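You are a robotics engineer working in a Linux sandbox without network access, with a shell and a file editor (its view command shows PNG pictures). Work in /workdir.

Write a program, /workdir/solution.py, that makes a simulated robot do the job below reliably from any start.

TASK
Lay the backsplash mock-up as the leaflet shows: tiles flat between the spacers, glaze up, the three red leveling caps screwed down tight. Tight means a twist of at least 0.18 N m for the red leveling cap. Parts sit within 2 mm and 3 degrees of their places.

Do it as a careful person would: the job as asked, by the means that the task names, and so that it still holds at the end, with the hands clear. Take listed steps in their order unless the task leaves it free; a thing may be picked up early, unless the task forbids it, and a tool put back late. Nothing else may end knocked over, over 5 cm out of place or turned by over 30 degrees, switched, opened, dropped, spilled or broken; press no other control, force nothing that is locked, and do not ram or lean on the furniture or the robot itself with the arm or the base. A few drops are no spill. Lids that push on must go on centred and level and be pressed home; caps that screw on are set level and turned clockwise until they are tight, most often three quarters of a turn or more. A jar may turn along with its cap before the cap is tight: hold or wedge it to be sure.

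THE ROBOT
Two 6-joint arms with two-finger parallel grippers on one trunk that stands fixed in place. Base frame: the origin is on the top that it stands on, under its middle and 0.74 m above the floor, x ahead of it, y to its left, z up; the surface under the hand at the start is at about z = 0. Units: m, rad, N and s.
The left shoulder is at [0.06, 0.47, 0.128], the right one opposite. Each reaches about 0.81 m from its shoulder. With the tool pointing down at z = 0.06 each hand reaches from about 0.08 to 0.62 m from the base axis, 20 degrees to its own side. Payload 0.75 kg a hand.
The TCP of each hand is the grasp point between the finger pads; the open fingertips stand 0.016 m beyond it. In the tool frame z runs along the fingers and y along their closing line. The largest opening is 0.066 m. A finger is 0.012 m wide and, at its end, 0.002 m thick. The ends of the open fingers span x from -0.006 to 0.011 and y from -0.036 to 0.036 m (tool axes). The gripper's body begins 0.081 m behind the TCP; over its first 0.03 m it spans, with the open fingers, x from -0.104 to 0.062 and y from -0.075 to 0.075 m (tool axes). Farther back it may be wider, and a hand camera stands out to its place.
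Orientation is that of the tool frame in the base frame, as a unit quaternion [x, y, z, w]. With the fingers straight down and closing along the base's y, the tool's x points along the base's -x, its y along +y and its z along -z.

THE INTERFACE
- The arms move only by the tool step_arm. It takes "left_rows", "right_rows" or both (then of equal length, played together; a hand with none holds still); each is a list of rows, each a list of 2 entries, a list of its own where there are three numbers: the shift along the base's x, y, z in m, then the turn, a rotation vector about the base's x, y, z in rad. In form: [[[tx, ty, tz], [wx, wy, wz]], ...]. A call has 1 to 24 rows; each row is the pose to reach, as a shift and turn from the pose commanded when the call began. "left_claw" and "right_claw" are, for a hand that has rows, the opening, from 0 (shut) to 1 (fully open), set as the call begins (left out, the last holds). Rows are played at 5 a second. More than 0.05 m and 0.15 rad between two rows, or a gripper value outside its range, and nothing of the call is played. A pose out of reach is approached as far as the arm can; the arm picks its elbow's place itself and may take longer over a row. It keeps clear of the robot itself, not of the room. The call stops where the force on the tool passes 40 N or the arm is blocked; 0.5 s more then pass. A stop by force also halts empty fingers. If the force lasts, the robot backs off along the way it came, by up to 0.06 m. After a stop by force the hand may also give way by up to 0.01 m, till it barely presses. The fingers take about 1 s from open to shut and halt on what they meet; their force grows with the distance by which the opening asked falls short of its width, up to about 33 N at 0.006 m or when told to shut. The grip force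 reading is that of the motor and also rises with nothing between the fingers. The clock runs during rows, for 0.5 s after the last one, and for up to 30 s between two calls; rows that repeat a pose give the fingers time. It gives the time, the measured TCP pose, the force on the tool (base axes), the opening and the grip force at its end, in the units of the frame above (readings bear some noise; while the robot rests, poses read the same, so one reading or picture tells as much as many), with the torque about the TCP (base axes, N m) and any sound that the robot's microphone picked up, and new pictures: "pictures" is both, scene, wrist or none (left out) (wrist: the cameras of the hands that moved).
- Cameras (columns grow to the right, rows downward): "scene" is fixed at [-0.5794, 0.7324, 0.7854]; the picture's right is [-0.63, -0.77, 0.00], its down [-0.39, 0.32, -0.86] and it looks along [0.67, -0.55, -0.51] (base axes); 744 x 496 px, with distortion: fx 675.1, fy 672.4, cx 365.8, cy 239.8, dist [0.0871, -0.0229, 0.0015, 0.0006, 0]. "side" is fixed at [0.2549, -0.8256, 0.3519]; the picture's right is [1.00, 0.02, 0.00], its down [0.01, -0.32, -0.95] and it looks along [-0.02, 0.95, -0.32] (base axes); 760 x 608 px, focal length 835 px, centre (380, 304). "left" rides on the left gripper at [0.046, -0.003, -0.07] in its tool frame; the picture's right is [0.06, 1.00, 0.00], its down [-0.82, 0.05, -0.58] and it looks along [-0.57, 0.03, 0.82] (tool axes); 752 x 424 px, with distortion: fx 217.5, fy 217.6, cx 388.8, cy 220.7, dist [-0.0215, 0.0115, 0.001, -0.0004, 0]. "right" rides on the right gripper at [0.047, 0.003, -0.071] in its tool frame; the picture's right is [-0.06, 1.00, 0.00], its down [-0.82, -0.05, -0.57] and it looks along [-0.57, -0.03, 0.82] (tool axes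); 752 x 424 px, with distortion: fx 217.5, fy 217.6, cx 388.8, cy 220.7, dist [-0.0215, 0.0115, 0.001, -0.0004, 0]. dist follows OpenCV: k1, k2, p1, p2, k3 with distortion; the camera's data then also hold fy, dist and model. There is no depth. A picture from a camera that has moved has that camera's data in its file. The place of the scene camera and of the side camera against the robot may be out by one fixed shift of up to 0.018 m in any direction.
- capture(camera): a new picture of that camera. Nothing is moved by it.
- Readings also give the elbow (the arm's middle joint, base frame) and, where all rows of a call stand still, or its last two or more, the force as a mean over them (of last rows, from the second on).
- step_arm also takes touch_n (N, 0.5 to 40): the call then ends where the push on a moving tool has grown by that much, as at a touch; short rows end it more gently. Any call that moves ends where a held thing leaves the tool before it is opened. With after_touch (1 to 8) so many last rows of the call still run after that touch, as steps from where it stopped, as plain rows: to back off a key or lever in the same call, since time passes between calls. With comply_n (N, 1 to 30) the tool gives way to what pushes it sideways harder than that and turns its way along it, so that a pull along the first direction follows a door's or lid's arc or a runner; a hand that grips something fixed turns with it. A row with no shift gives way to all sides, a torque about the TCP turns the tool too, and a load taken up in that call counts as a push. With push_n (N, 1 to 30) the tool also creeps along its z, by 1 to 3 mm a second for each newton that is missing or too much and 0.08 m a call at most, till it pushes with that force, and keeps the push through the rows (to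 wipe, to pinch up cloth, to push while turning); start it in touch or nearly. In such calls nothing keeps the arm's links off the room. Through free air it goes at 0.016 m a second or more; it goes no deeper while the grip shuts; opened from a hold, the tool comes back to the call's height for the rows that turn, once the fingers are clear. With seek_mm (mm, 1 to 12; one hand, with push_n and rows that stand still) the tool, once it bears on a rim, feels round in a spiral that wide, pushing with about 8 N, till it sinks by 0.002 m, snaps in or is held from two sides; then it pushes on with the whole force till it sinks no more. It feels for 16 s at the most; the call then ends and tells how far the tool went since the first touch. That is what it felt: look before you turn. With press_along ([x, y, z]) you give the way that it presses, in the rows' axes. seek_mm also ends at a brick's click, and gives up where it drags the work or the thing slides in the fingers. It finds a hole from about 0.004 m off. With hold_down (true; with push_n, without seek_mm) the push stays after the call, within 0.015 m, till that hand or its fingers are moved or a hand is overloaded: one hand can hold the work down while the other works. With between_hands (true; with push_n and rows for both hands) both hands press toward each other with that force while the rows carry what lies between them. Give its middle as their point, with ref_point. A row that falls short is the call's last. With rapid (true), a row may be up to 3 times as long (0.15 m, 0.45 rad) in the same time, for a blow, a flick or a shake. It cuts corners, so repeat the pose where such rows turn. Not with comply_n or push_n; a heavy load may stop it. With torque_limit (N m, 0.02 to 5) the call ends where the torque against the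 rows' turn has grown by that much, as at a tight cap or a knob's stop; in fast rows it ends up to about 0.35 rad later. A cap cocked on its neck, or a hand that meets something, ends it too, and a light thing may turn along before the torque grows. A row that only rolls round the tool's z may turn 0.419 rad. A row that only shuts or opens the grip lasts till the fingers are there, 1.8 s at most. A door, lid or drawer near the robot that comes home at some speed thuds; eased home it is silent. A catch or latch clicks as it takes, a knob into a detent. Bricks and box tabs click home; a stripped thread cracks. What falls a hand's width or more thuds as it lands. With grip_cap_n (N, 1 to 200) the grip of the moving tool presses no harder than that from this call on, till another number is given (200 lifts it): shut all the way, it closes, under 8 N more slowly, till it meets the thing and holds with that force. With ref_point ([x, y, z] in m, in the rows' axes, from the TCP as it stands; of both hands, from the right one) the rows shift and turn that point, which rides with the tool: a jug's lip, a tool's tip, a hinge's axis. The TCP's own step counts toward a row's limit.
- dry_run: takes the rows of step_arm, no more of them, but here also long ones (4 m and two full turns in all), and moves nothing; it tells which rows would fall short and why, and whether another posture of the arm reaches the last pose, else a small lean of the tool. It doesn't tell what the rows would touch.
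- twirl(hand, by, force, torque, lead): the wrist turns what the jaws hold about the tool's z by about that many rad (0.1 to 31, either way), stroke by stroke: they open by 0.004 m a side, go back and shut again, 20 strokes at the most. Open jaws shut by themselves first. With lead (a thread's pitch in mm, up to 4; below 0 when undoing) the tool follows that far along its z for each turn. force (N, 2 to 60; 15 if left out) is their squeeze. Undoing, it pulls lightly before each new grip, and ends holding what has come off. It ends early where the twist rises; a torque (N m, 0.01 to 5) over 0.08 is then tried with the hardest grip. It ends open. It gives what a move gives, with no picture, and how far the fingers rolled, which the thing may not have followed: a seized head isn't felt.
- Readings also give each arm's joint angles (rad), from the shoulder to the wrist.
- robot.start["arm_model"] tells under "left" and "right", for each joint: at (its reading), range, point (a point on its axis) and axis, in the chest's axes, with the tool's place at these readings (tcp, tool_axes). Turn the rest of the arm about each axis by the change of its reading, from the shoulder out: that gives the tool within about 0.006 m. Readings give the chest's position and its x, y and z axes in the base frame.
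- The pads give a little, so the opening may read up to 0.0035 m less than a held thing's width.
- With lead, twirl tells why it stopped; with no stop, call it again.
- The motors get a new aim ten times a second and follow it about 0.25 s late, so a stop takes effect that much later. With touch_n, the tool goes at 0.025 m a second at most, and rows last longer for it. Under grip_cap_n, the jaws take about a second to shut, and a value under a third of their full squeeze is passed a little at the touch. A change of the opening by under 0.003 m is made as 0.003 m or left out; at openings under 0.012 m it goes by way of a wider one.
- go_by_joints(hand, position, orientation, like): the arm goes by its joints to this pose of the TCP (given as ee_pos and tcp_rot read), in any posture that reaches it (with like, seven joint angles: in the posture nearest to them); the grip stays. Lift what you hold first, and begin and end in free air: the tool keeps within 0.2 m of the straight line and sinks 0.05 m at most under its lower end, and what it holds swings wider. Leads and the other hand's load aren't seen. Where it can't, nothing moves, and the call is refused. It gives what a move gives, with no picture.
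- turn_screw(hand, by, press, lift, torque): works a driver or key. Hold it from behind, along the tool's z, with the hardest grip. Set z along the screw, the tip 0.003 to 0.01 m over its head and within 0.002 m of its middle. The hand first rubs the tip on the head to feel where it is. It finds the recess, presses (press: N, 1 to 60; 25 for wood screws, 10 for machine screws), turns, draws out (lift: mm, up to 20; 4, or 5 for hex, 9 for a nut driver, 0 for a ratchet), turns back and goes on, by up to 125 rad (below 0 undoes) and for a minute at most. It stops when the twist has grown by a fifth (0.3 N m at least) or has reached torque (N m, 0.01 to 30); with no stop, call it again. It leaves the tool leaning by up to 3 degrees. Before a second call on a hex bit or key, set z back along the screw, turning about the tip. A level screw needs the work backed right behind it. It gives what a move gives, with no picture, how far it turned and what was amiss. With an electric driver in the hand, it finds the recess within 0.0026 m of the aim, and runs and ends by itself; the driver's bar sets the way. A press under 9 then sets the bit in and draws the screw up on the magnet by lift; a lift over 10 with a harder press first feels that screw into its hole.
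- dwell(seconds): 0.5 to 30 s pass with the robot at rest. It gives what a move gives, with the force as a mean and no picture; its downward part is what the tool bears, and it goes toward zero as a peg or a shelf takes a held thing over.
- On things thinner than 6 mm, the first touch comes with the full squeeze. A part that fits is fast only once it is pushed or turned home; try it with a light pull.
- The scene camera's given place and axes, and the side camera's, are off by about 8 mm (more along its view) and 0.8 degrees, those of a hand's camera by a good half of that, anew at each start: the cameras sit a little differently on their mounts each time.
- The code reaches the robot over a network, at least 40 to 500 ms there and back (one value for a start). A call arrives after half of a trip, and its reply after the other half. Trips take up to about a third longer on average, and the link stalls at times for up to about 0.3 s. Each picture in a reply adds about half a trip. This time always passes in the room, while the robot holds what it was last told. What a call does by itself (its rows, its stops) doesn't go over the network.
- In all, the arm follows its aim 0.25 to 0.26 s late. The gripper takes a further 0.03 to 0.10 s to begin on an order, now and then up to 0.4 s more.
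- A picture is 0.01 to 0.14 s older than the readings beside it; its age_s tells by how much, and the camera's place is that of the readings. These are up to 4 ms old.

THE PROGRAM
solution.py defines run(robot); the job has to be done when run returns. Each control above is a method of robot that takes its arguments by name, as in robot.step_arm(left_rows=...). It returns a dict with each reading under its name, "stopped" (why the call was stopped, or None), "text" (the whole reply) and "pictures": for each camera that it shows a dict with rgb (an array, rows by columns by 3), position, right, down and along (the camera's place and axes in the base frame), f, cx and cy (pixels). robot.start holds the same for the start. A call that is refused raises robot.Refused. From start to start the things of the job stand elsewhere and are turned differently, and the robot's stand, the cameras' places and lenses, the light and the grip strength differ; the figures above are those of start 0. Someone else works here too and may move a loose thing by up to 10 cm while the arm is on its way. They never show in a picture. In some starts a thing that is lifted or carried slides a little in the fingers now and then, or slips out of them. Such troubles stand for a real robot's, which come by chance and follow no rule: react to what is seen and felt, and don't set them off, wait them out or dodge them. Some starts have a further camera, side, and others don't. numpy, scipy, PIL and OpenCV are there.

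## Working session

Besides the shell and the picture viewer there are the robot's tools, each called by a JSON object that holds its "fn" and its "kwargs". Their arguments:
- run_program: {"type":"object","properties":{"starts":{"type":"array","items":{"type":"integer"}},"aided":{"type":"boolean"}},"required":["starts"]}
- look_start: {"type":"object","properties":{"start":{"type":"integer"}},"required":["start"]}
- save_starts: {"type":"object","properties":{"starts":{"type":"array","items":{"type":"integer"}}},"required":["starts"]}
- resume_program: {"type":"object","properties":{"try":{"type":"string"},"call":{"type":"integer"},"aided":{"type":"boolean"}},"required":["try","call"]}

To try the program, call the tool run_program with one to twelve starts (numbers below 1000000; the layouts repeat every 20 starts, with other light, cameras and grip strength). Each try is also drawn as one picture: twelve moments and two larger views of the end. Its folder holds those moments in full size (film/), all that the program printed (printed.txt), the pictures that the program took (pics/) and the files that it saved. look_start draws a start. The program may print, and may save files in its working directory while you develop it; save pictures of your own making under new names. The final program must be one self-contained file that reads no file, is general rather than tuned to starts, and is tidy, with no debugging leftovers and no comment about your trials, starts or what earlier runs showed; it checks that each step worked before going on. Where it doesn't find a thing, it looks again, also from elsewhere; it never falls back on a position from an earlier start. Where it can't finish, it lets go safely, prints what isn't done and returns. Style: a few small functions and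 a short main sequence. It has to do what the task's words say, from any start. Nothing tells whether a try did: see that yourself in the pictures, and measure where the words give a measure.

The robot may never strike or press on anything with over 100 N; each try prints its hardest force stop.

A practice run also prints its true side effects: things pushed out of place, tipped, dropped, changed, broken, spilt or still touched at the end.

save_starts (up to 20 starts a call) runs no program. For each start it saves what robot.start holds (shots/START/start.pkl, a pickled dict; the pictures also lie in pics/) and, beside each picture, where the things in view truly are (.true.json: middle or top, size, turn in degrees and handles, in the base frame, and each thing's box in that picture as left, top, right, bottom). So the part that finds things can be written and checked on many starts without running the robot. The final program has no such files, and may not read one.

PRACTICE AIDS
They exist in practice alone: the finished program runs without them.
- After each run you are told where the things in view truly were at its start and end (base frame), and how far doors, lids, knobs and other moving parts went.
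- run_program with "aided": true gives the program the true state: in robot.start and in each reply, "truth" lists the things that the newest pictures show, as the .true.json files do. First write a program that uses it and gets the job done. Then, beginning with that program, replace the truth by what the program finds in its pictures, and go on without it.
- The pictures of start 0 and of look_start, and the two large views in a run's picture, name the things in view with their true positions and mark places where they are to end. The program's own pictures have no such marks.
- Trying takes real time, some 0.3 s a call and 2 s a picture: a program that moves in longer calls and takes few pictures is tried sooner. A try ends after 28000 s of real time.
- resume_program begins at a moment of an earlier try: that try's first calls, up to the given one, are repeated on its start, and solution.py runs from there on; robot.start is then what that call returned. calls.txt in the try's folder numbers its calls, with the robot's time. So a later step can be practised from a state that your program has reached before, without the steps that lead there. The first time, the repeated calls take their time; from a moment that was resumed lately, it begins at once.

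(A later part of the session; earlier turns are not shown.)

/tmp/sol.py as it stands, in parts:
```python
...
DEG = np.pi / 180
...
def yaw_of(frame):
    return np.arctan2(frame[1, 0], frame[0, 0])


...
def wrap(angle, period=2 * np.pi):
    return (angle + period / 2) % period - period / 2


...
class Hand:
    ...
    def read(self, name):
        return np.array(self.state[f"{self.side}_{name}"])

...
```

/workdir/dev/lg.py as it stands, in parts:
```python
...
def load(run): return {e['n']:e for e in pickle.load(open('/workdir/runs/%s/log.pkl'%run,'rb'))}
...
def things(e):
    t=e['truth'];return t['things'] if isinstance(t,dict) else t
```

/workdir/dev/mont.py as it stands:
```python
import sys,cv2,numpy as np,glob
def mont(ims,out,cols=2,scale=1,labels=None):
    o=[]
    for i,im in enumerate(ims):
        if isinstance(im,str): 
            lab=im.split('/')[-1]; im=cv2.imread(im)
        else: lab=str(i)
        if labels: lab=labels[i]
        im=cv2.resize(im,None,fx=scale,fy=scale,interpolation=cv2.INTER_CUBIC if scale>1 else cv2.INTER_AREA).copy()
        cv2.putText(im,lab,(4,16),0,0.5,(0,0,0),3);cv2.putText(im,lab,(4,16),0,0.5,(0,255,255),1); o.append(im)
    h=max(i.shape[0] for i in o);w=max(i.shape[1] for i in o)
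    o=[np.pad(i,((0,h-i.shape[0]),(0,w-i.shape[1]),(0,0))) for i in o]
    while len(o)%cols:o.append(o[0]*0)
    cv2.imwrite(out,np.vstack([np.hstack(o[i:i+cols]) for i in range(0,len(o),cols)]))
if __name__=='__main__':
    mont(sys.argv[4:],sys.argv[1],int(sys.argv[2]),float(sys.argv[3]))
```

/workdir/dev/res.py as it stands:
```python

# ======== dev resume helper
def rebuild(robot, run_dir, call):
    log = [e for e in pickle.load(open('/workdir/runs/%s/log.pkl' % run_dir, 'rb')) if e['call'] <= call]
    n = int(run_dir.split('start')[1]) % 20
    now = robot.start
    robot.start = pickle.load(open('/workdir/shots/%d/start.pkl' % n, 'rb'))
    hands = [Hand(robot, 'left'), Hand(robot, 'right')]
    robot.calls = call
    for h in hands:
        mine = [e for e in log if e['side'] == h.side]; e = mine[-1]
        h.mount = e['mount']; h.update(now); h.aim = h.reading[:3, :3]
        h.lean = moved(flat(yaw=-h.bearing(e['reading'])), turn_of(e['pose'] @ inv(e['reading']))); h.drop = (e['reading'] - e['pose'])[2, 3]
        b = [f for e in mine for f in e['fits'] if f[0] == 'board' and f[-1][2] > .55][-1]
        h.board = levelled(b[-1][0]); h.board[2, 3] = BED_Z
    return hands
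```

```bash
cd /workdir; cat > dev/yawoff.py <<'E'
exec(open('/workdir/dev/lg.py').read())
import glob,os
E0=[];E1=[];E2=[];fin=[]
for r in sorted(sum((glob.glob('/workdir/runs/%s*'%a) for a in sys.argv[1:]),[])):
    L=load(os.path.basename(r));line_=r[14:]
    for side in ('left','right'):
        psi,W,last,tr,hist=0,43.**2,None,[],[]
        for n,e in L.items():
            F=[f for f in e['fits'] if f[0]=='board']
            if not F or e['side']!=side: continue
            f=max(F,key=lambda f:f[6][1]);B=f[6][0]
            if f[6][2]<.55: continue
            c=(inv(B)@e['pose'])[:2,3];p=e['pose'][:2,3];th=yaw_of(B)
            b=[x for x in things(e) or [] if 'backer' in x['name']]
            if b: tr.append(wrap(b[0]['yaw']*DEG-th))
            if last is not None:
                dp,dc=complex(*(p-last[0])),complex(*(c-last[1]))
                if abs(dp)>20:
                    E0.append((abs(dp),abs(dp-dc*np.exp(1j*last[2])),abs(dp-dc*np.exp(1j*(last[2]+psi))),abs(dp-dc*np.exp(1j*(last[2]+np.median(tr)))),len(hist)))
                err=np.angle(dp/(dc*np.exp(1j*(th+psi))+1e-9));w=abs(dp)**2;W+=w;psi+=np.clip(err,-.25,.25)*w/W
                hist.append(psi)
            last=(p,c,th)
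        line_+='  %s true %.1f(sd %.1f) est@2 %.1f @5 %.1f end %.1f'%(side[0],np.median(tr)/DEG,np.std(tr)/DEG,hist[1]/DEG,hist[4]/DEG,psi/DEG)
    print(line_)
E0=np.array(E0)
for lo,hi in ((20,50),(50,100),(100,300)):
    m=(E0[:,0]>lo)&(E0[:,0]<=hi);print(lo,hi,m.sum(),'none',np.percentile(E0[m,1],(50,90,99)),'est',np.percentile(E0[m,2],(50,90,99)),'true',np.percentile(E0[m,3],(50,90,99)))
E
python dev/yawoff.py 024 025; python -c "
import pickle;s=pickle.load(open('/workdir/shots/0/start.pkl','rb'));print(s['arm_model']['left']['range'])"
```

```text
024_start21  l true 2.4(sd 0.2) est@2 0.4 @5 1.1 end 2.7  r true -5.3(sd 0.4) est@2 -0.4 @5 -4.5 end -4.8
024_start22  l true -2.0(sd 0.4) est@2 -2.2 @5 -2.2 end -2.0  r true 0.5(sd 0.3) est@2 0.3 @5 0.3 end 0.2
024_start32  l true -2.1(sd 0.5) est@2 -3.0 @5 -2.5 end -1.5  r true -6.5(sd 0.3) est@2 -6.3 @5 -6.3 end -6.4
024_start39  l true 2.7(sd 0.2) est@2 0.4 @5 2.2 end 2.7  r true -0.7(sd 0.4) est@2 -0.8 @5 -0.8 end -0.8
024_start44  l true -4.0(sd 0.2) est@2 -0.5 @5 -4.1 end -3.8  r true 0.7(sd 0.3) est@2 0.2 @5 0.3 end 0.3
024_start45  l true -0.6(sd 0.3) est@2 -1.3 @5 -1.3 end -0.7  r true -2.7(sd 0.2) est@2 -3.1 @5 -3.0 end -2.9
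024_start46  l true -0.2(sd 0.4) est@2 -0.1 @5 -0.4 end -0.4  r true 6.3(sd 0.5) est@2 5.6 @5 5.7 end 5.8
024_start47  l true 0.5(sd 0.2) est@2 -1.0 @5 -1.4 end -0.3  r true 2.1(sd 0.3) est@2 0.7 @5 1.4 end 1.7
024_start48  l true 2.8(sd 0.2) est@2 0.4 @5 0.8 end 2.6  r true 2.2(sd 0.3) est@2 2.6 @5 2.6 end 2.6
024_start49  l true -0.4(sd 0.5) est@2 -0.2 @5 -0.8 end -0.4  r true 1.4(sd 0.2) est@2 1.0 @5 1.0 end 1.2
024_start50  l true 0.2(sd 0.2) est@2 0.1 @5 -0.0 end 0.1  r true -2.1(sd 0.2) est@2 -0.6 @5 -0.8 end -1.7
024_start51  l true -1.3(sd 0.2) est@2 -0.7 @5 -1.3 end -1.6  r true 3.8(sd 0.1) est@2 2.9 @5 3.1 end 3.4
025_start46  l true -0.2(sd 0.3) est@2 -0.1 @5 -0.4 end -0.4  r true 6.4(sd 0.4) est@2 5.6 @5 5.7 end 6.0
025_start48  l true 2.8(sd 0.1) est@2 0.7 @5 2.1 end 2.8  r true 2.2(sd 0.3) est@2 2.2 @5 2.2 end 2.3
025_start52  l true -2.1(sd 0.5) est@2 -3.1 @5 -2.5 end -1.8  r true -6.3(sd 0.2) est@2 -6.3 @5 -6.3 end -6.4
025_start53  l true -3.1(sd 0.5) est@2 -1.6 @5 -1.7 end -2.5  r true -1.3(sd 0.5) est@2 -1.1 @5 -1.0 end -0.9
025_start54  l true -0.3(sd 0.3) est@2 -0.3 @5 -0.3 end -0.2  r true -0.1(sd 0.2) est@2 -1.0 @5 -0.7 end -0.2
025_start55  l true 1.2(sd 0.3) est@2 0.7 @5 0.9 end 0.8  r true -0.3(sd 0.4) est@2 -0.3 @5 -0.4 end -0.5
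025_start56  l true -2.0(sd 0.4) est@2 -1.7 @5 -2.1 end -2.1  r true 2.8(sd 0.2) est@2 1.8 @5 1.8 end 2.4
025_start57  l true 6.0(sd 0.1) est@2 2.7 @5 4.1 end 4.9  r true 0.3(sd 0.4) est@2 0.7 @5 0.6 end 0.8
025_start58  l true 1.1(sd 0.1) est@2 -1.0 @5 0.1 end 1.1  r true -2.8(sd 0.3) est@2 -3.0 @5 -3.0 end -2.8
025_start59  l true 2.6(sd 0.2) est@2 1.2 @5 2.2 end 2.7  r true -0.9(sd 0.4) est@2 -0.4 @5 -0.4 end -0.8
025_start60  l true -2.2(sd 0.4) est@2 0.5 @5 -1.8 end -1.5  r true -0.4(sd 0.5) est@2 -0.2 @5 -0.1 end 0.0
025_start63  l true 1.1(sd 0.1) est@2 1.9 @5 1.3 end 1.6  r true 0.7(sd 0.2) est@2 0.7 @5 0.8 end 1.1
20 50 353 none [1.0 2.7 4.8] est [0.6 1.2 4.1] true [0.5 1.1 3.2]
50 100 181 none [2.2 4.7 9.8] est [0.9 2.1 4.5] true [0.9 2.1 3.3]
100 300 154 none [ 3.9 11.4 17.6] est [ 1.7  3.4 12.3] true [1.4 2.7 3.6]
[[-3.05433, 3.05433], [-1.81514, 1.22173], [0.0, 0.0], [0.03491, 3.10669], [-3.05433, 3.05433], [-1.8326, 2.19911], [-3.05433, 3.05433]]
```

```bash
cd /workdir && cat build.sh && wc -l dev/p1.py dev/p2.py dev/p3.py dev/dbg.py dev/res.py && cat dev/p1.py
```

```text
cd /workdir; cat dev/p1.py dev/p2.py dev/p3.py dev/dbg.py dev/res.py $1 > solution.py; cp solution.py /tmp/sol.py; (cd /tmp; python -c "import sol")
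  392 dev/p1.py
  229 dev/p2.py
  577 dev/p3.py
   80 dev/dbg.py
   16 dev/res.py
 1294 total
"""Lay the backsplash mock-up: seven tiles between the spacers, then three leveling caps.

Lengths are in mm and angles in rad. Poses are 4 x 4 matrices. The board's frame lies on the
bed in the middle of the tile field, x along the rows and y away from the label. A tile's
frame lies in the middle of its glaze, a cap's in the middle of its top.
"""
import contextlib
import itertools
from collections import namedtuple

import cv2
import numpy as np
from numpy.linalg import inv, norm
from scipy.spatial.transform import Rotation

DEG = np.pi / 180
BRIGHT = np.array([1, 1, 1]) / 3
COOL = np.array([-0.8, -0.8, 1.6])
BLUE = np.array([0, 0.3, 0.7])
GREEN = np.array([-1.0, 1.0, 0])
RED = np.array([1.0, -0.6, -0.4])

Kind = namedtuple("Kind", "name length width height colour")
WHITE = Kind("white tile", 99, 48, 10, BLUE)
ACCENT = Kind("green accent tile", 99, 48, 10, GREEN)
HALF = Kind("green half tile", 48, 48, 10, GREEN)
CAP = Kind("leveling cap", 37, 37, 33, RED)

BED_Z = 30.0
BACKER = 12.0
RIM = 5.0
TIP = 16.0
STRAP_TOP = 34.0
STRAPS = [(0, 25.5), (-51, -25.5), (51, -25.5)]
# Spacers and trim as middle x, middle y, half length in x, half length in y.
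SPACERS = ([(x, y, 10.8, 1) for x in (-84.2, -25.1, 25.1, 84.2) for y in (-25.5, 25.5)]
           + [(x, y, 1, 13.8) for x, y in ((0, 51), (0, -51), (51, 0), (-51, 0))])
TRIM = [(0, 77.3, 101.3, 1.75), (0, -77.3, 101.3, 1.75), (103, 0, 1.75, 75.6), (-103, 0, 1.75, 75.6)]
OUTLINE = (0, -4.75, 140, 110)
LABEL = (0, -99.2, 75.3, 8.05)


# ---------------------------------------------------------------- poses

def pose(turn=(0, 0, 0), shift=(0, 0, 0)):
    matrix = np.eye(4)
    matrix[:3, :3] = cv2.Rodrigues(np.array(turn, float))[0]
    matrix[:3, 3] = shift
    return matrix


def flat(x=0, y=0, z=0, yaw=0):
    return pose((0, 0, yaw), (x, y, z))


def moved(frame, points):
    return np.asarray(points, float) @ frame[:3, :3].T + frame[:3, 3]


def turn_of(frame):
    return Rotation.from_matrix(frame[:3, :3]).as_rotvec()


def yaw_of(frame):
    return np.arctan2(frame[1, 0], frame[0, 0])


def tilt_of(frame):
    return np.arccos(min(1.0, abs(frame[2, 2])))


def wrap(angle, period=2 * np.pi):
    return (angle + period / 2) % period - period / 2


# ---------------------------------------------------------------- pictures

class View:
    """A hand camera's picture, with the camera's pose and a mask of what the fingers leave free."""

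    def __init__(self, picture, camera=np.eye(4)):
        self.rgb = cv2.GaussianBlur(picture["rgb"].astype(np.float32), (0, 0), 0.6)
        self.focal = np.array([picture["f"], picture.get("fy", picture["f"])])
        self.centre = np.array([picture["cx"], picture["cy"]])
        self.dist = picture.get("dist", np.zeros(5))
        self.camera = camera
        self.free = np.pad(np.ones(np.array(self.rgb.shape[:2]) - 6, np.float32), 3)

    def eye(self, frame):
        """The camera's place in a frame."""
        return moved(inv(frame), self.camera[:3, 3])

    def pixels(self, points):
        """Pixels of points in the camera's frame."""
        xy = np.clip(points[..., :2] / np.maximum(points[..., 2:], 1), -3, 3)
        x, y, r = xy[..., 0], xy[..., 1], (xy ** 2).sum(-1)
        k1, k2, p1, p2, k3 = self.dist
        gain = 1 + r * (k1 + r * (k2 + r * k3))
        bent = np.stack([x * gain + 2 * p1 * x * y + p2 * (r + 2 * x * x),
                         y * gain + 2 * p2 * x * y + p1 * (r + 2 * y * y)], -1)
        return bent * self.focal + self.centre

    def project(self, frame, points):
        """Pixels of points that are given in a frame, or in each of several."""
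        frame = inv(self.camera) @ frame
        return self.pixels(points @ frame[..., :3, :3].swapaxes(-1, -2) + frame[..., None, :3, 3])

    def sample(self, pixels):
        """Colours at a grid of pixels, and whether they are in free view."""
        grid = pixels.astype(np.float32)
        return (cv2.remap(self.rgb, grid, None, cv2.INTER_CUBIC, borderMode=cv2.BORDER_REPLICATE),
                cv2.remap(self.free, grid, None, cv2.INTER_NEAREST))

    def plan(self, frame, half, step):
        """The picture as laid on the x-y plane of a frame, out to +-half."""
        x, y = np.meshgrid(np.arange(-half, half + 1, step), np.arange(-half, half + 1, step))
        return self.sample(self.project(frame, np.stack([x, y, 0 * x], -1)))

    def hide_fingers(self, mount, opening):
        rows, columns = self.free.shape
        for side in (-1, 1):
            corners = np.array([(-18, 3, -26), (-2, -1.2, 16.5), (9.5, -1.2, 16.5), (9.5, 3, 16.5), (17, 17.5, -16)])
            rim = self.pixels(moved(inv(mount), (corners + (0, opening / 2, 0)) * (1, side, 1)))
            edge = columns * (side > 0)
            around = [(edge, rim[-1, 1] - 14), (edge, rows), (rim[0, 0], rows)]
            cv2.fillPoly(self.free, [np.vstack([rim, around]).astype(np.int32)], 0)


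# ---------------------------------------------------------------- edge models
# An edge model has a row for each point: place, tangent, outward way, the colour that is
# stronger inside the edge than outside it, and how much any other change of colour counts.

def line(start, end, outward, colour, spacing=2.5, lenience=0):
    start, end = np.array(start, float), np.array(end, float)
    length = norm(end - start)
    margin = min(0.08, 8 / length)
    share = np.linspace(margin, 1 - margin, max(2, int(length / spacing)))[:, None]
    rest = np.r_[(end - start) / length, outward, colour, lenience]
    return np.c_[start + share * (end - start), np.tile(rest, (len(share), 1))]


def sides(box, z, eye):
    """For each side of a level rectangle: its ends, its outward way, and whether it faces the eye."""
    x, y, a, b = box
    for nx, ny in ((1, 0), (-1, 0), (0, 1), (0, -1)):
        middle, half = np.array([x + nx * a, y + ny * b, z]), np.array([abs(ny) * a, abs(nx) * b, 0])
        yield middle - half, middle + half, (nx, ny, 0), (eye - middle) @ (nx, ny, 0) > 0


def placed(frame, edges):
    turn = frame[:3, :3].T
    return np.c_[moved(frame, edges[:, :3]), edges[:, 3:6] @ turn, edges[:, 6:9] @ turn, edges[:, 9:]]


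def unhidden(edges, eye, things):
    """The edge points that none of the things, given as (kind, frame), hides from the eye."""
    for kind, frame in things:
        half = np.array([kind.length, kind.width, kind.height]) / 2
        inside = inv(frame @ flat(z=-half[2]))
        start = moved(inside, eye)
        way = moved(inside, edges[:, :3]) - start + 1e-9
        bounds = (np.array([-half - 1, half + (1, 1, -0.5)])[:, None] - start) / way
        enter, leave = bounds.min(0).max(1), bounds.max(0).min(1)
        edges = edges[(enter > leave) | (enter > 1)]
    return edges


def finger_edges(opening):
    edges = []
    for side in (-1, 1):
        def at(x, y, z):
            return x, side * (opening / 2 + y), z
        edges += [line(at(0, -0.2, TIP), at(7.5, -0.2, TIP), (0, -side, 0), -BRIGHT, 0.7),
                  line(at(-1.04, -0.2, TIP), at(-16.83, 4.25, -26), (0, -side, 0), -BRIGHT, 1.7),
                  line(at(8.45, 2.41, TIP), at(15.11, 17.57, -18), (1, 0, 0), -BRIGHT, 1.5)]
    return np.vstack(edges)


def tile_edges(kind, eye, lifted, lenient):
    """The edges of a tile's glaze. A lifted tile also shows its lower edges."""
    glossy = kind.colour is GREEN
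    inset = 0.15 if glossy else 0.25
    edges = []
    for start, end, outward, facing in sides((0, 0, kind.length / 2 - inset, kind.width / 2 - inset), -0.3, eye):
        lenience = (lenient or glossy and not facing) / 2
        edges.append(line(start, end, outward, kind.colour + (glossy and facing) * BRIGHT / 2, 1.5, lenience))
        if lifted and (eye - start) @ outward > 12:
            edges.append(line(start - (0, 0, 9.4), end - (0, 0, 9.4), outward, kind.colour, 1.5, lenience))
    return np.vstack(edges)


def cap_edges(eye):
    angle = np.arange(0, 360, 6) * DEG
    outward = np.c_[np.cos(angle), np.sin(angle), 0 * angle]
    tangent = np.c_[-np.sin(angle), np.cos(angle), 0 * angle]
    hole = np.c_[outward * 5, tangent, outward, np.tile((-1, 0, 0, 0), (len(angle), 1))]
    rim = outward * 19.05
    rim[:, 2] = np.where(((eye - rim) * outward).sum(1) > 0, -33, -28)
    on_top = rim + (eye - rim) * np.linspace(0, 1, 12)[:, None, None] * (-rim[:, 2:] / (eye[2] - rim[:, 2:]))
    seen = norm(on_top[..., :2], axis=-1).min(0) > 15.5
    return np.vstack([hole[::2], np.c_[rim, tangent, outward, np.tile((*RED, 0), (len(angle), 1))][seen]])


def part_edges(kind, eye, lifted=False, lenient=False):
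    return cap_edges(eye) if kind is CAP else tile_edges(kind, eye, lifted, lenient)


def board_edges(eye, fine=True):
    """The label, the grey board's outline, and the spacers and trim with those of their dark sides that show."""
    edges = [line(a, b, out, -COOL, 3) for a, b, out, _ in sides(LABEL, 0, eye)]
    for a, b, out, facing in sides(OUTLINE, 0, eye):
        grey_side = np.array([0, 0, BACKER * facing])
        edges.append(line(a - grey_side, b - grey_side, out, COOL, 3))
        if (eye - a) @ out > 10:
            edges.append(line(a, b, out, BRIGHT, 3))
    for box in (SPACERS + TRIM) * fine:
        for a, b, out, facing in sides(box, 0, eye):
            top, shows = np.array([0, 0, RIM + 0.3]), (eye - a) @ out > norm(eye - (a + b) / 2) ** 2 / 600
            if norm(b - a) > 10 and (shows or not facing):
                edges.append(line(a + top, b + top, out, BRIGHT, 2 if box in SPACERS and not facing else 3))
                edges += [line(a, b, out, -BRIGHT, 3)] * int(shows)
    return np.vstack(edges)


# ---------------------------------------------------------------- fitting

def measure(view, edges, frame, reach):
    """Look across each edge point for the edge: its pixel, normal and strength, and whether it is in view."""
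    here = view.project(frame, edges[:, :3])
    tangent = view.project(frame, edges[:, :3] + 0.1 * edges[:, 3:6]) - here
    normal = tangent[:, ::-1] * (1, -1) / (norm(tangent, axis=1, keepdims=True) + 1e-12)
    normal *= np.sign(((view.project(frame, edges[:, :3] + 0.1 * edges[:, 6:9]) - here) * normal).sum(1))[:, None]
    steps = np.arange(-reach - 1, reach + 1.1, 0.5)
    colours, free = view.sample(here[:, None] + steps[:, None] * normal[:, None])
    change = (colours[:, :-2] - colours[:, 2:]) * free[:, 1:-1, None]
    slope = np.einsum("nsc,nc->ns", change, edges[:, 9:12]).clip(0) + (reach <= 2) * edges[:, 12:] * norm(change, axis=2)
    before, middle, after, steps = slope[:, :-2], slope[:, 1:-1], slope[:, 2:], steps[2:-2]
    peaks = np.where((middle >= before) & (middle > after), middle, 0)
    best = np.arange(len(edges)), (peaks * np.exp(-0.7 * (steps / reach) ** 2)).argmax(1)
    bend = np.minimum(before[best] - 2 * middle[best] + after[best], -1e-6)
    offset = steps[best[1]] + np.clip(0.25 * (before[best] - after[best]) / bend, -0.5, 0.5)
    return here + offset[:, None] * normal, normal, peaks[best], free[:, len(steps) // 2 + 2] > 0


Fit = namedtuple("Fit", "frame hits share contrast")


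def fit(shots, start, doubt, reaches, prior=None):
    """Fit a frame to (view, edges) pairs; doubt holds it near the prior."""
    frame, prior = start, start if prior is None else prior
    nudges = np.array([np.eye(4)] + [pose(d[:3], d[3:]) for d in np.diag([1e-5] * 3 + [1e-3] * 3)])
    for reach in reaches:
        found = [measure(view, edges, frame, reach) for view, edges in shots]
        target, normal, strength, free = map(np.concatenate, zip(*found))
        trust = np.clip((strength - 3) / 6, 0, 1) * free
        for _ in range(4):
            pixels = np.hstack([view.project(frame @ nudges, edges[:, :3]) for view, edges in shots])
            misses = ((pixels - target) * normal).sum(-1)
            slopes = (misses[1:] - misses[0]).T / ([1e-5] * 3 + [1e-3] * 3)
            weight = trust / (1 + (misses[0] / (reach / 4)) ** 2) / (reach / 2) ** 2
            off = inv(prior) @ frame
            step = np.linalg.solve(slopes.T * weight @ slopes + np.diag(np.power(doubt, -2.0)),
                                   -slopes.T @ (weight * misses[0]) - np.r_[turn_of(off), off[:3, 3]] / np.square(doubt))
            frame = frame @ pose(step[:3], step[3:])
    hits, count = trust * (abs(misses[0]) < 0.8), max(1, free.sum())
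    return Fit(frame, hits.sum(), hits.sum() / count, (hits @ np.sqrt(strength) / count) ** 2)


def best_of(fits):
    return max(fits, key=lambda result: result.hits)


def spread(tilt, yaw, across, height):
    return np.array([tilt * DEG, tilt * DEG, yaw * DEG, across, across, height], float)


def likely_shifts(view, edges, frame, shifts, count):
    """Those of the shifts of a frame that lay its edges best on the picture's."""
    normal = measure(view, edges, frame, 1)[1]
    pixels = view.project(frame, edges[:, :3] + shifts[:, None])
    (inner, free), (outer, _) = view.sample(pixels - 2 * normal), view.sample(pixels + 2 * normal)
    score = (np.clip(np.einsum("knc,nc->kn", inner - outer, edges[:, 9:12]), -20, 40) * free).sum(1)
    return [frame @ pose(shift=shift) for shift in shifts[np.argsort(-score)[:count]]]


def grid(*axes):
    return np.array(list(itertools.product(*axes)), float)


def fit_mount(shots, nominal):
    """The camera's true pose on the hand, from the fingers' outlines in (view, opening) pairs."""
    shots = [(view, finger_edges(opening)) for view, opening in shots]
    steps = np.arange(-16, 17, 2)
    starts = likely_shifts(*shots[0], inv(nominal), grid(steps, steps, steps), 6)
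    fits = [fit(shots, start, spread(0.6, 0.6, 8, 8), (5, 3, 2, 1.5, 1.5), inv(nominal)) for start in starts]
    return best_of(fits)._replace(frame=inv(best_of(fits).frame))


def fit_board(view, guess, laid, others, doubt):
    """The board's pose near a guess. Laid parts are given in its frame, others in the base's."""
    eye = view.eye(guess)
    others = [(kind, inv(guess) @ frame) for kind, frame in others]
    edges = [unhidden(board_edges(eye), eye, laid + others)]
    for kind, frame in laid:
        outline = placed(frame, part_edges(kind, view.eye(guess @ frame)))[::3]
        edges.append(unhidden(outline, eye, others + [part for part in laid if part[0] is CAP and kind is not CAP]))
    shots = [(view, np.vstack(edges))]
    coarse = [(view, unhidden(board_edges(eye, False), eye, laid + others))]
    steps = np.linspace(-2, 2, 17) * doubt[3]
    starts = [guess, fit(coarse, guess, doubt, (16, 12, 8, 5, 3)).frame]
    starts += distinct(likely_shifts(*shots[0], guess, grid(steps, steps, (-doubt[5], 0, doubt[5])), 60), 2.5)[:3]
    best = best_of(fit(shots, start, doubt, (6, 4, 3, 2, 1.5), guess) for start in starts)
    starts = [best.frame @ flat(*shift) for shift in ((3, 0), (-3, 0), (0, 3), (0, -3))]
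    return best_of([best] + [fit(shots, start, doubt, (3, 3, 2, 1.5), guess) for start in starts if best.share < 0.8])


def fit_part(views, kind, guess, doubt, lifted=False, lenient=False):
    """A tile's or a cap's pose near a guess; lenient, where anything may lie behind or beside it."""
    shots = [(view, part_edges(kind, view.eye(guess), lifted, lenient)) for view in views]
    steps = np.linspace(-2, 2, 11)
    shifts = grid(steps * doubt[3], steps * doubt[4], steps[1::2] * doubt[5])
    starts = [guess] + [start for shot in shots for start in likely_shifts(*shot, guess, shifts, 2)]
    near = fit(shots, guess, doubt, (2, 2, 2, 1.5))
    fits = [fit(shots, start, doubt, (6, 4, 3, 2, 1.5), guess) for start in starts]
    if lenient:
        return best_of(fits) if best_of(fits).hits > near.hits * (1.12 if lifted else 1) else near
    sharpest = max(result.contrast for result in [near] + fits)
    return best_of(result for result in [near] + fits if result.contrast >= 0.85 * sharpest)


# ---------------------------------------------------------------- searching

def search_board(view, around):
    """A rough pose of the board: a grey rectangle with a yellow label, on warm wood."""
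    half, step = 320, 4
    colours, free = view.plan(flat(*around, BED_Z), half, step)
    warmth = np.log((colours[..., :2].clip(0).mean(-1) + 10) / (colours[..., 2].clip(0) + 10))
    level = np.percentile(warmth[free > 0], (10, 75)).mean()
    grey = (np.clip((level - warmth) / 0.08, -1, 1) * free).astype(np.float32)
    x, y = np.meshgrid(*[np.arange(-200, 201, step)] * 2)
    best = (-np.inf,)
    for yaw in np.arange(0, 360, 3) * DEG:
        along, across = x * np.cos(yaw) + y * np.sin(yaw), y * np.cos(yaw) - x * np.sin(yaw)

        def within(box, margin=0):
            return 1.0 * (abs(along - box[0]) < box[2] + margin) * (abs(across - box[1]) < box[3] + margin)
        pattern = 2 * within(OUTLINE) - within(OUTLINE, 14) - 0.7 * within(OUTLINE, -30) - 2 * within(LABEL)
        _, score, _, (column, row) = cv2.minMaxLoc(cv2.filter2D(grey, -1, pattern, borderType=cv2.BORDER_CONSTANT))
        best = max(best, (score, column * step - half, row * step - half, yaw))
    return flat(around[0] + best[1], around[1] + best[2], BED_Z, best[3])


def search_tiles(view, kind, around, z, half=220):
    """Rough poses of rectangles of a tile's size and colour that stand out on all four sides."""
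    step, found = 2, []
    a, b = kind.length // 2 // step, kind.width // 2 // step
    for yaw in np.arange(0, 90 if kind is HALF else 180, 5) * DEG:
        frame = flat(*around, z, yaw)
        colours, free = view.plan(frame, half, step)
        tone = (colours @ kind.colour).astype(np.float32)
        contrast = []
        for axis, reach, length in ((1, a, b), (0, b, a)):
            window = (1, 2 * length - 5) if axis else (2 * length - 5, 1)
            seen = np.roll(free, 2, axis) * np.roll(free, -2, axis)
            rise = np.clip(np.roll(tone, -2, axis) - np.roll(tone, 2, axis), -50, 50) * seen
            rise = cv2.blur(rise, window) / np.maximum(cv2.blur(seen, window), 0.5)
            contrast += [np.roll(rise, reach, axis), -np.roll(rise, -reach, axis)]
        score = np.min(contrast, 0) + 0.3 * np.mean(contrast, 0)
        for row, column in zip(*np.nonzero((score == cv2.dilate(score, np.ones((15, 15)))) & (np.min(contrast, 0) > 8))):
            found.append((score[row, column], frame @ flat(column * step - half, row * step - half)))
    return distinct([frame for _, frame in sorted(found, key=lambda item: -item[0])])


def search_caps(view, around, z, half=220):
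    """Rough poses of caps: dark holes in red tops."""
    colours, free = view.plan(flat(*around, z), half, 1)
    red, rest = colours[..., 0], colours[..., 1:].mean(-1)
    ring = cv2.circle(np.zeros((23, 23), np.float32), (11, 11), 9, 1, 1)
    all_red = cv2.filter2D(((red > 1.45 * rest + 10) & (free > 0)).astype(np.float32), -1, ring / ring.sum())
    dark = 1 - cv2.blur(red, (5, 5)) / (cv2.filter2D(red, -1, ring / ring.sum()) + 1)
    score = (dark * (all_red > 0.9)).astype(np.float32)
    rows, columns = np.nonzero((score == cv2.dilate(score, np.ones((21, 21)))) & (score > 0.35))
    order = np.argsort(-score[rows, columns])
    return distinct([flat(around[0] + columns[i] - half, around[1] + rows[i] - half, z) for i in order])


def distinct(frames, apart=25):
    kept = []
    for frame in frames:
        if all(norm((frame - other)[:2, 3]) > apart for other in kept):
            kept.append(frame)
    return kept
```

```bash
cd /workdir && cat dev/p2.py
```

```text
# ---------------------------------------------------------------- the hands

DOWN = np.diag([-1.0, 1, -1, 1])
WEIGHT = np.array([1, 1, 0.6, 70, 70, 80])
FINGERTIP = np.array([3.7, 0, TIP])
FULL_OPENING = 66.0
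EASY_STRETCH, FULL_STRETCH = 575, 600


class Trouble(Exception):
    """A step that did not work."""


def above(frame, height):
    return flat(z=height) @ frame


def levelled(frame):
    return flat(*frame[:3, 3], yaw_of(frame))


def gap(target, frame):
    """Shift and turn, in the base's axes, from a frame to a target."""
    return np.r_[(target - frame)[:3, 3], turn_of(target @ inv(frame))]


def solve(matrix, vector):
    return np.linalg.lstsq(matrix, vector, rcond=None)[0]


def camera_of(picture):
    axes = Rotation.from_matrix(np.array([picture[axis] for axis in ("right", "down", "along")]).T)
    return pose(axes.as_rotvec(), np.array(picture["position"]) * 1000)


class Hand:
    """One arm: its readings, what its camera has shown of their errors, and its moves."""

    def __init__(self, robot, side):
        self.robot, self.side = robot, side
        self.update(robot.start)
        self.model = robot.start["arm_model"][side]
        self.shoulder = np.array(self.model["point"][0][:2]) * 1000
        self.lean, self.drop, self.lag = np.zeros(3), 0.0, np.zeros(6)
        self.mount = self.nominal_mount = inv(self.reading) @ camera_of(robot.start["pictures"][side])
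        self.aim = self.reading[:3, :3]
        self.board = self.load = None

    def update(self, state):
        self.state = state
        self.reading = pose(Rotation.from_quat(self.read("tcp_rot")).as_rotvec(), self.read("ee_pos") * 1000)

    def read(self, name):
        return np.array(self.state[f"{self.side}_{name}"])

    @property
    def opening(self):
        return float(self.read("opening")) * 1000

    @property
    def twist(self):
        """The torque with which the wrist turns clockwise, in N m."""
        return -self.read("moment") @ self.reading[:3, 2]

    @property
    def pose(self):
        """The reading, corrected for the lean and the height error seen so far."""
        frame = self.reading.copy()
        frame[:3, :3] = self.leaning(frame) @ frame[:3, :3]
        return above(frame, -self.drop)

    @property
    def slack(self):
        """How far friction holds each joint back from its command; at the shoulder it grows with the reach."""
        return np.array([2.5, 5 + norm(self.reading[:2, 3] - self.shoulder) / 50, 7, 2, 3, 2]) / 1000

    def leaning(self, frame):
        return pose(moved(flat(yaw=self.bearing(frame)), self.lean))[:3, :3]

    def carried(self):
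        return [(self.load.kind, self.pose @ self.load.hold)] if self.load else []

    def bearing(self, frame):
        return np.arctan2(*(frame[:2, 3] - self.shoulder)[::-1])

    def roll(self, frame):
        """The wrist's roll for a tool pose: 0 with the camera toward the shoulder."""
        return wrap(yaw_of(frame @ DOWN) - self.bearing(frame))

    def stretch(self, frame):
        """How far the wrist is from the shoulder at a tool pose."""
        wrist = frame[:3, 3] - 200 * self.leaning(frame).T @ frame[:3, 2]
        return norm(wrist - (*self.shoulder, 128 - self.drop))

    def leaned(self, frame):
        """A tool pose, leaned about the fingertips as far as the arm's length asks for."""
        tip, axis = moved(frame, FINGERTIP), moved(flat(yaw=self.bearing(frame)), (0, -DEG, 0))
        for _ in range(20):
            if self.stretch(frame) > EASY_STRETCH:
                frame = pose(axis, tip) @ pose(shift=-tip) @ frame
        return frame

    def jacobian(self):
        frame, columns = np.eye(4), []
        for axis, point, zero, angle in zip(*(self.model[key] for key in ("axis", "point", "at")), self.read("joint angles")):
            if any(axis):
                point = np.array(point) * 1000
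                columns.append((frame[:3, :3] @ axis, moved(frame, point)))
                frame = frame @ pose(np.multiply(axis, angle - zero), point) @ pose(shift=-point)
        tcp = moved(frame, np.array(self.model["tcp"]) * 1000)
        return np.array([np.r_[np.cross(axis, tcp - point), axis] for axis, point in columns]).T

    def play(self, rows, opening=None, **options):
        """Play rows of shift and turn, and keep track of how far friction holds each joint back."""
        rows, before, first = np.array(rows, float), self.reading, self.jacobian()
        orders = {f"{self.side}_rows": [[list(row[:3] / 1000), list(row[3:])] for row in rows]}
        if opening is not None:
            orders[f"{self.side}_claw"] = opening / FULL_OPENING
        self.update(self.robot.step_arm(**orders, **options))
        last, stopped = self.jacobian(), self.state["stopped"]
        if norm(rows[-1] * WEIGHT) > 45:
            for share, step in zip(np.linspace(0, 1, len(rows)), np.diff(rows, axis=0, prepend=0)):
                self.lag = np.clip(self.lag + solve(first + share * (last - first), step), -self.slack, self.slack)
        else:
            missed = np.r_[rows[-1, :3] - gap(self.reading, before)[:3], gap(pose(rows[-1, 3:]) @ before, self.reading)[3:]]
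            self.lag = np.clip(solve(last, first @ self.lag + missed), -self.slack, self.slack)
        self.aim = pose(rows[-1, 3:])[:3, :3] @ self.aim
        if stopped:
            self.note_new_aim()
        return stopped

    def note_new_aim(self):
        """The command has been set to the reading, and the shoulder and the elbow have sagged."""
        self.aim, self.lag = self.reading[:3, :3], self.slack * (0, 1, 1, 0, 0, 0)

    def travel(self, target, pace=40, **options):
        """Go straight to a pose, rolling the wrist the way that its range allows."""
        start = self.pose
        spin = self.roll(target) - self.roll(start) + wrap(self.bearing(target) - self.bearing(start))
        shift, tilt = (target - start)[:3, 3], turn_of(target @ inv(flat(yaw=spin) @ start))
        count = int(1.25 * max(norm(shift) / pace, (abs(spin) + norm(tilt)) / 0.145)) + 1
        share = np.linspace(0, 1, count + 1)
        share -= np.sin(2 * np.pi * share) / (8 * np.pi)
        turns = [pose(tilt * part) @ flat(yaw=spin * part) for part in share]
        for first in range(0, count, 18):
            rows = [np.r_[shift * (share[i] - share[first]), turn_of(turns[i] @ turns[first].T)]
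                    for i in range(first + 1, min(first + 18, count) + 1)]
            if self.play(rows, **options):
                raise Trouble(f"the {self.side} arm was stopped: {self.state['stopped']}")

    def nudge(self, step, pace=8):
        """Make a small step, taking up each joint's slack in the way that it has to turn."""
        jacobian = self.jacobian()
        joints = solve(jacobian, step)
        needed = abs(joints) * norm(jacobian * np.array([1, 1, 1, 50, 50, 50])[:, None], axis=0) > 0.4
        slack = jacobian @ ((np.sign(joints) * self.slack - self.lag) * needed)
        count = int(max(norm(step[:3]) / pace, norm(step[3:]) / 0.06)) + 1
        return self.play([slack + step * min(1, (i + 1) / count) for i in range(count + 1)])

    def settle(self, target, within=1.0, tries=6):
        """Nudge the tool till it is at a pose or is blocked; tells the miss that is left, in mm."""
        step = np.zeros(6)
        for attempt in range(tries + 1):
            last, step = step, gap(target, self.pose)
            error = step * WEIGHT
            miss = max(norm(error[:2]), abs(error[2]), norm(error[3:]))
            blocked = attempt > (1 if step[2] < -2 else 3) and miss > within + 2 and step[:3] @ last[:3] > 0.7 * last[:3] @ last[:3]
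            if miss < within * (1 + 0.1 * attempt) or attempt == tries or blocked or self.nudge(step):
                return miss

    def reach(self, target, within=2.0, pace=40):
        """Go to a pose in free air, or as near to it as the arm's length allows."""
        while self.stretch(target) > FULL_STRETCH - 5:
            target = flat(*moved(flat(yaw=self.bearing(target)), (-1, 0, 0))) @ target
        if norm(gap(target, self.pose) / (1, 1, 1, 0.005, 0.005, 0.005)) > 30:
            self.travel(target, pace)
        return self.settle(target, within)

    def rise(self, z):
        """Lift the tool straight up to a height, if it is lower."""
        if self.pose[2, 3] < z - 5:
            self.nudge(np.r_[0, 0, z - self.pose[2, 3], 0, 0, 0], pace=14)

    def renew_aim(self):
        """Command the pose that is read, so that the commanded axis of the tool is known exactly."""
        self.note_new_aim()
        self.update(self.robot.go_by_joints(hand=self.side, position=list(self.read("ee_pos")),
                                            orientation=list(self.read("tcp_rot")), like=list(self.read("joint angles"))))

    def spin(self, angle, pace, lead=0, **options):
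        """Roll the wrist alone, clockwise as seen from above, sinking by a thread's lead."""
        calls = int(abs(angle) / pace / 22) + 1
        parts = np.linspace(0, angle / calls, int(abs(angle) / calls / pace) + 2)[1:]
        return any(self.play([np.r_[0, 0, -lead * part / (2 * np.pi), self.aim[:, 2] * part] for part in parts], **options)
                   for _ in range(calls))

    def jaws(self, opening, **options):
        self.play(np.zeros((3, 6)), opening, **options)

    def look(self):
        self.play(np.zeros((1, 6)), pictures="wrist")
        view = View(self.state["pictures"][self.side], self.pose @ self.mount)
        view.hide_fingers(self.mount, self.opening)
        return view

    def calibrate(self):
        """Find how the camera sits on the hand, from the fingers at two openings."""
        shots = []
        for opening in (30, FULL_OPENING):
            self.play(np.zeros((5, 6)), opening, pictures="wrist")
            shots.insert(0, (View(self.state["pictures"][self.side]), self.opening))
        result = fit_mount(shots, self.nominal_mount)
        if result.share > 0.8:
            self.mount = result.frame
        return result.share > 0.8

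    def note_board(self, view, board):
        """Take over the board's pose, and correct the hand's lean and height, since the board lies level."""
        seen = inv(view.camera) @ board
        self.lean += moved(flat(yaw=-self.bearing(self.reading)), np.cross(board[:3, 2], (0, 0, 1)))
        self.drop += (self.pose @ self.mount @ seen)[2, 3] - BED_Z
        view.camera = self.pose @ self.mount
        self.board = levelled(view.camera @ seen)

    def park(self):
        self.rise(140)
        self.travel(flat(280, np.sign(self.shoulder[1]) * 295, 230) @ DOWN, 48)
```

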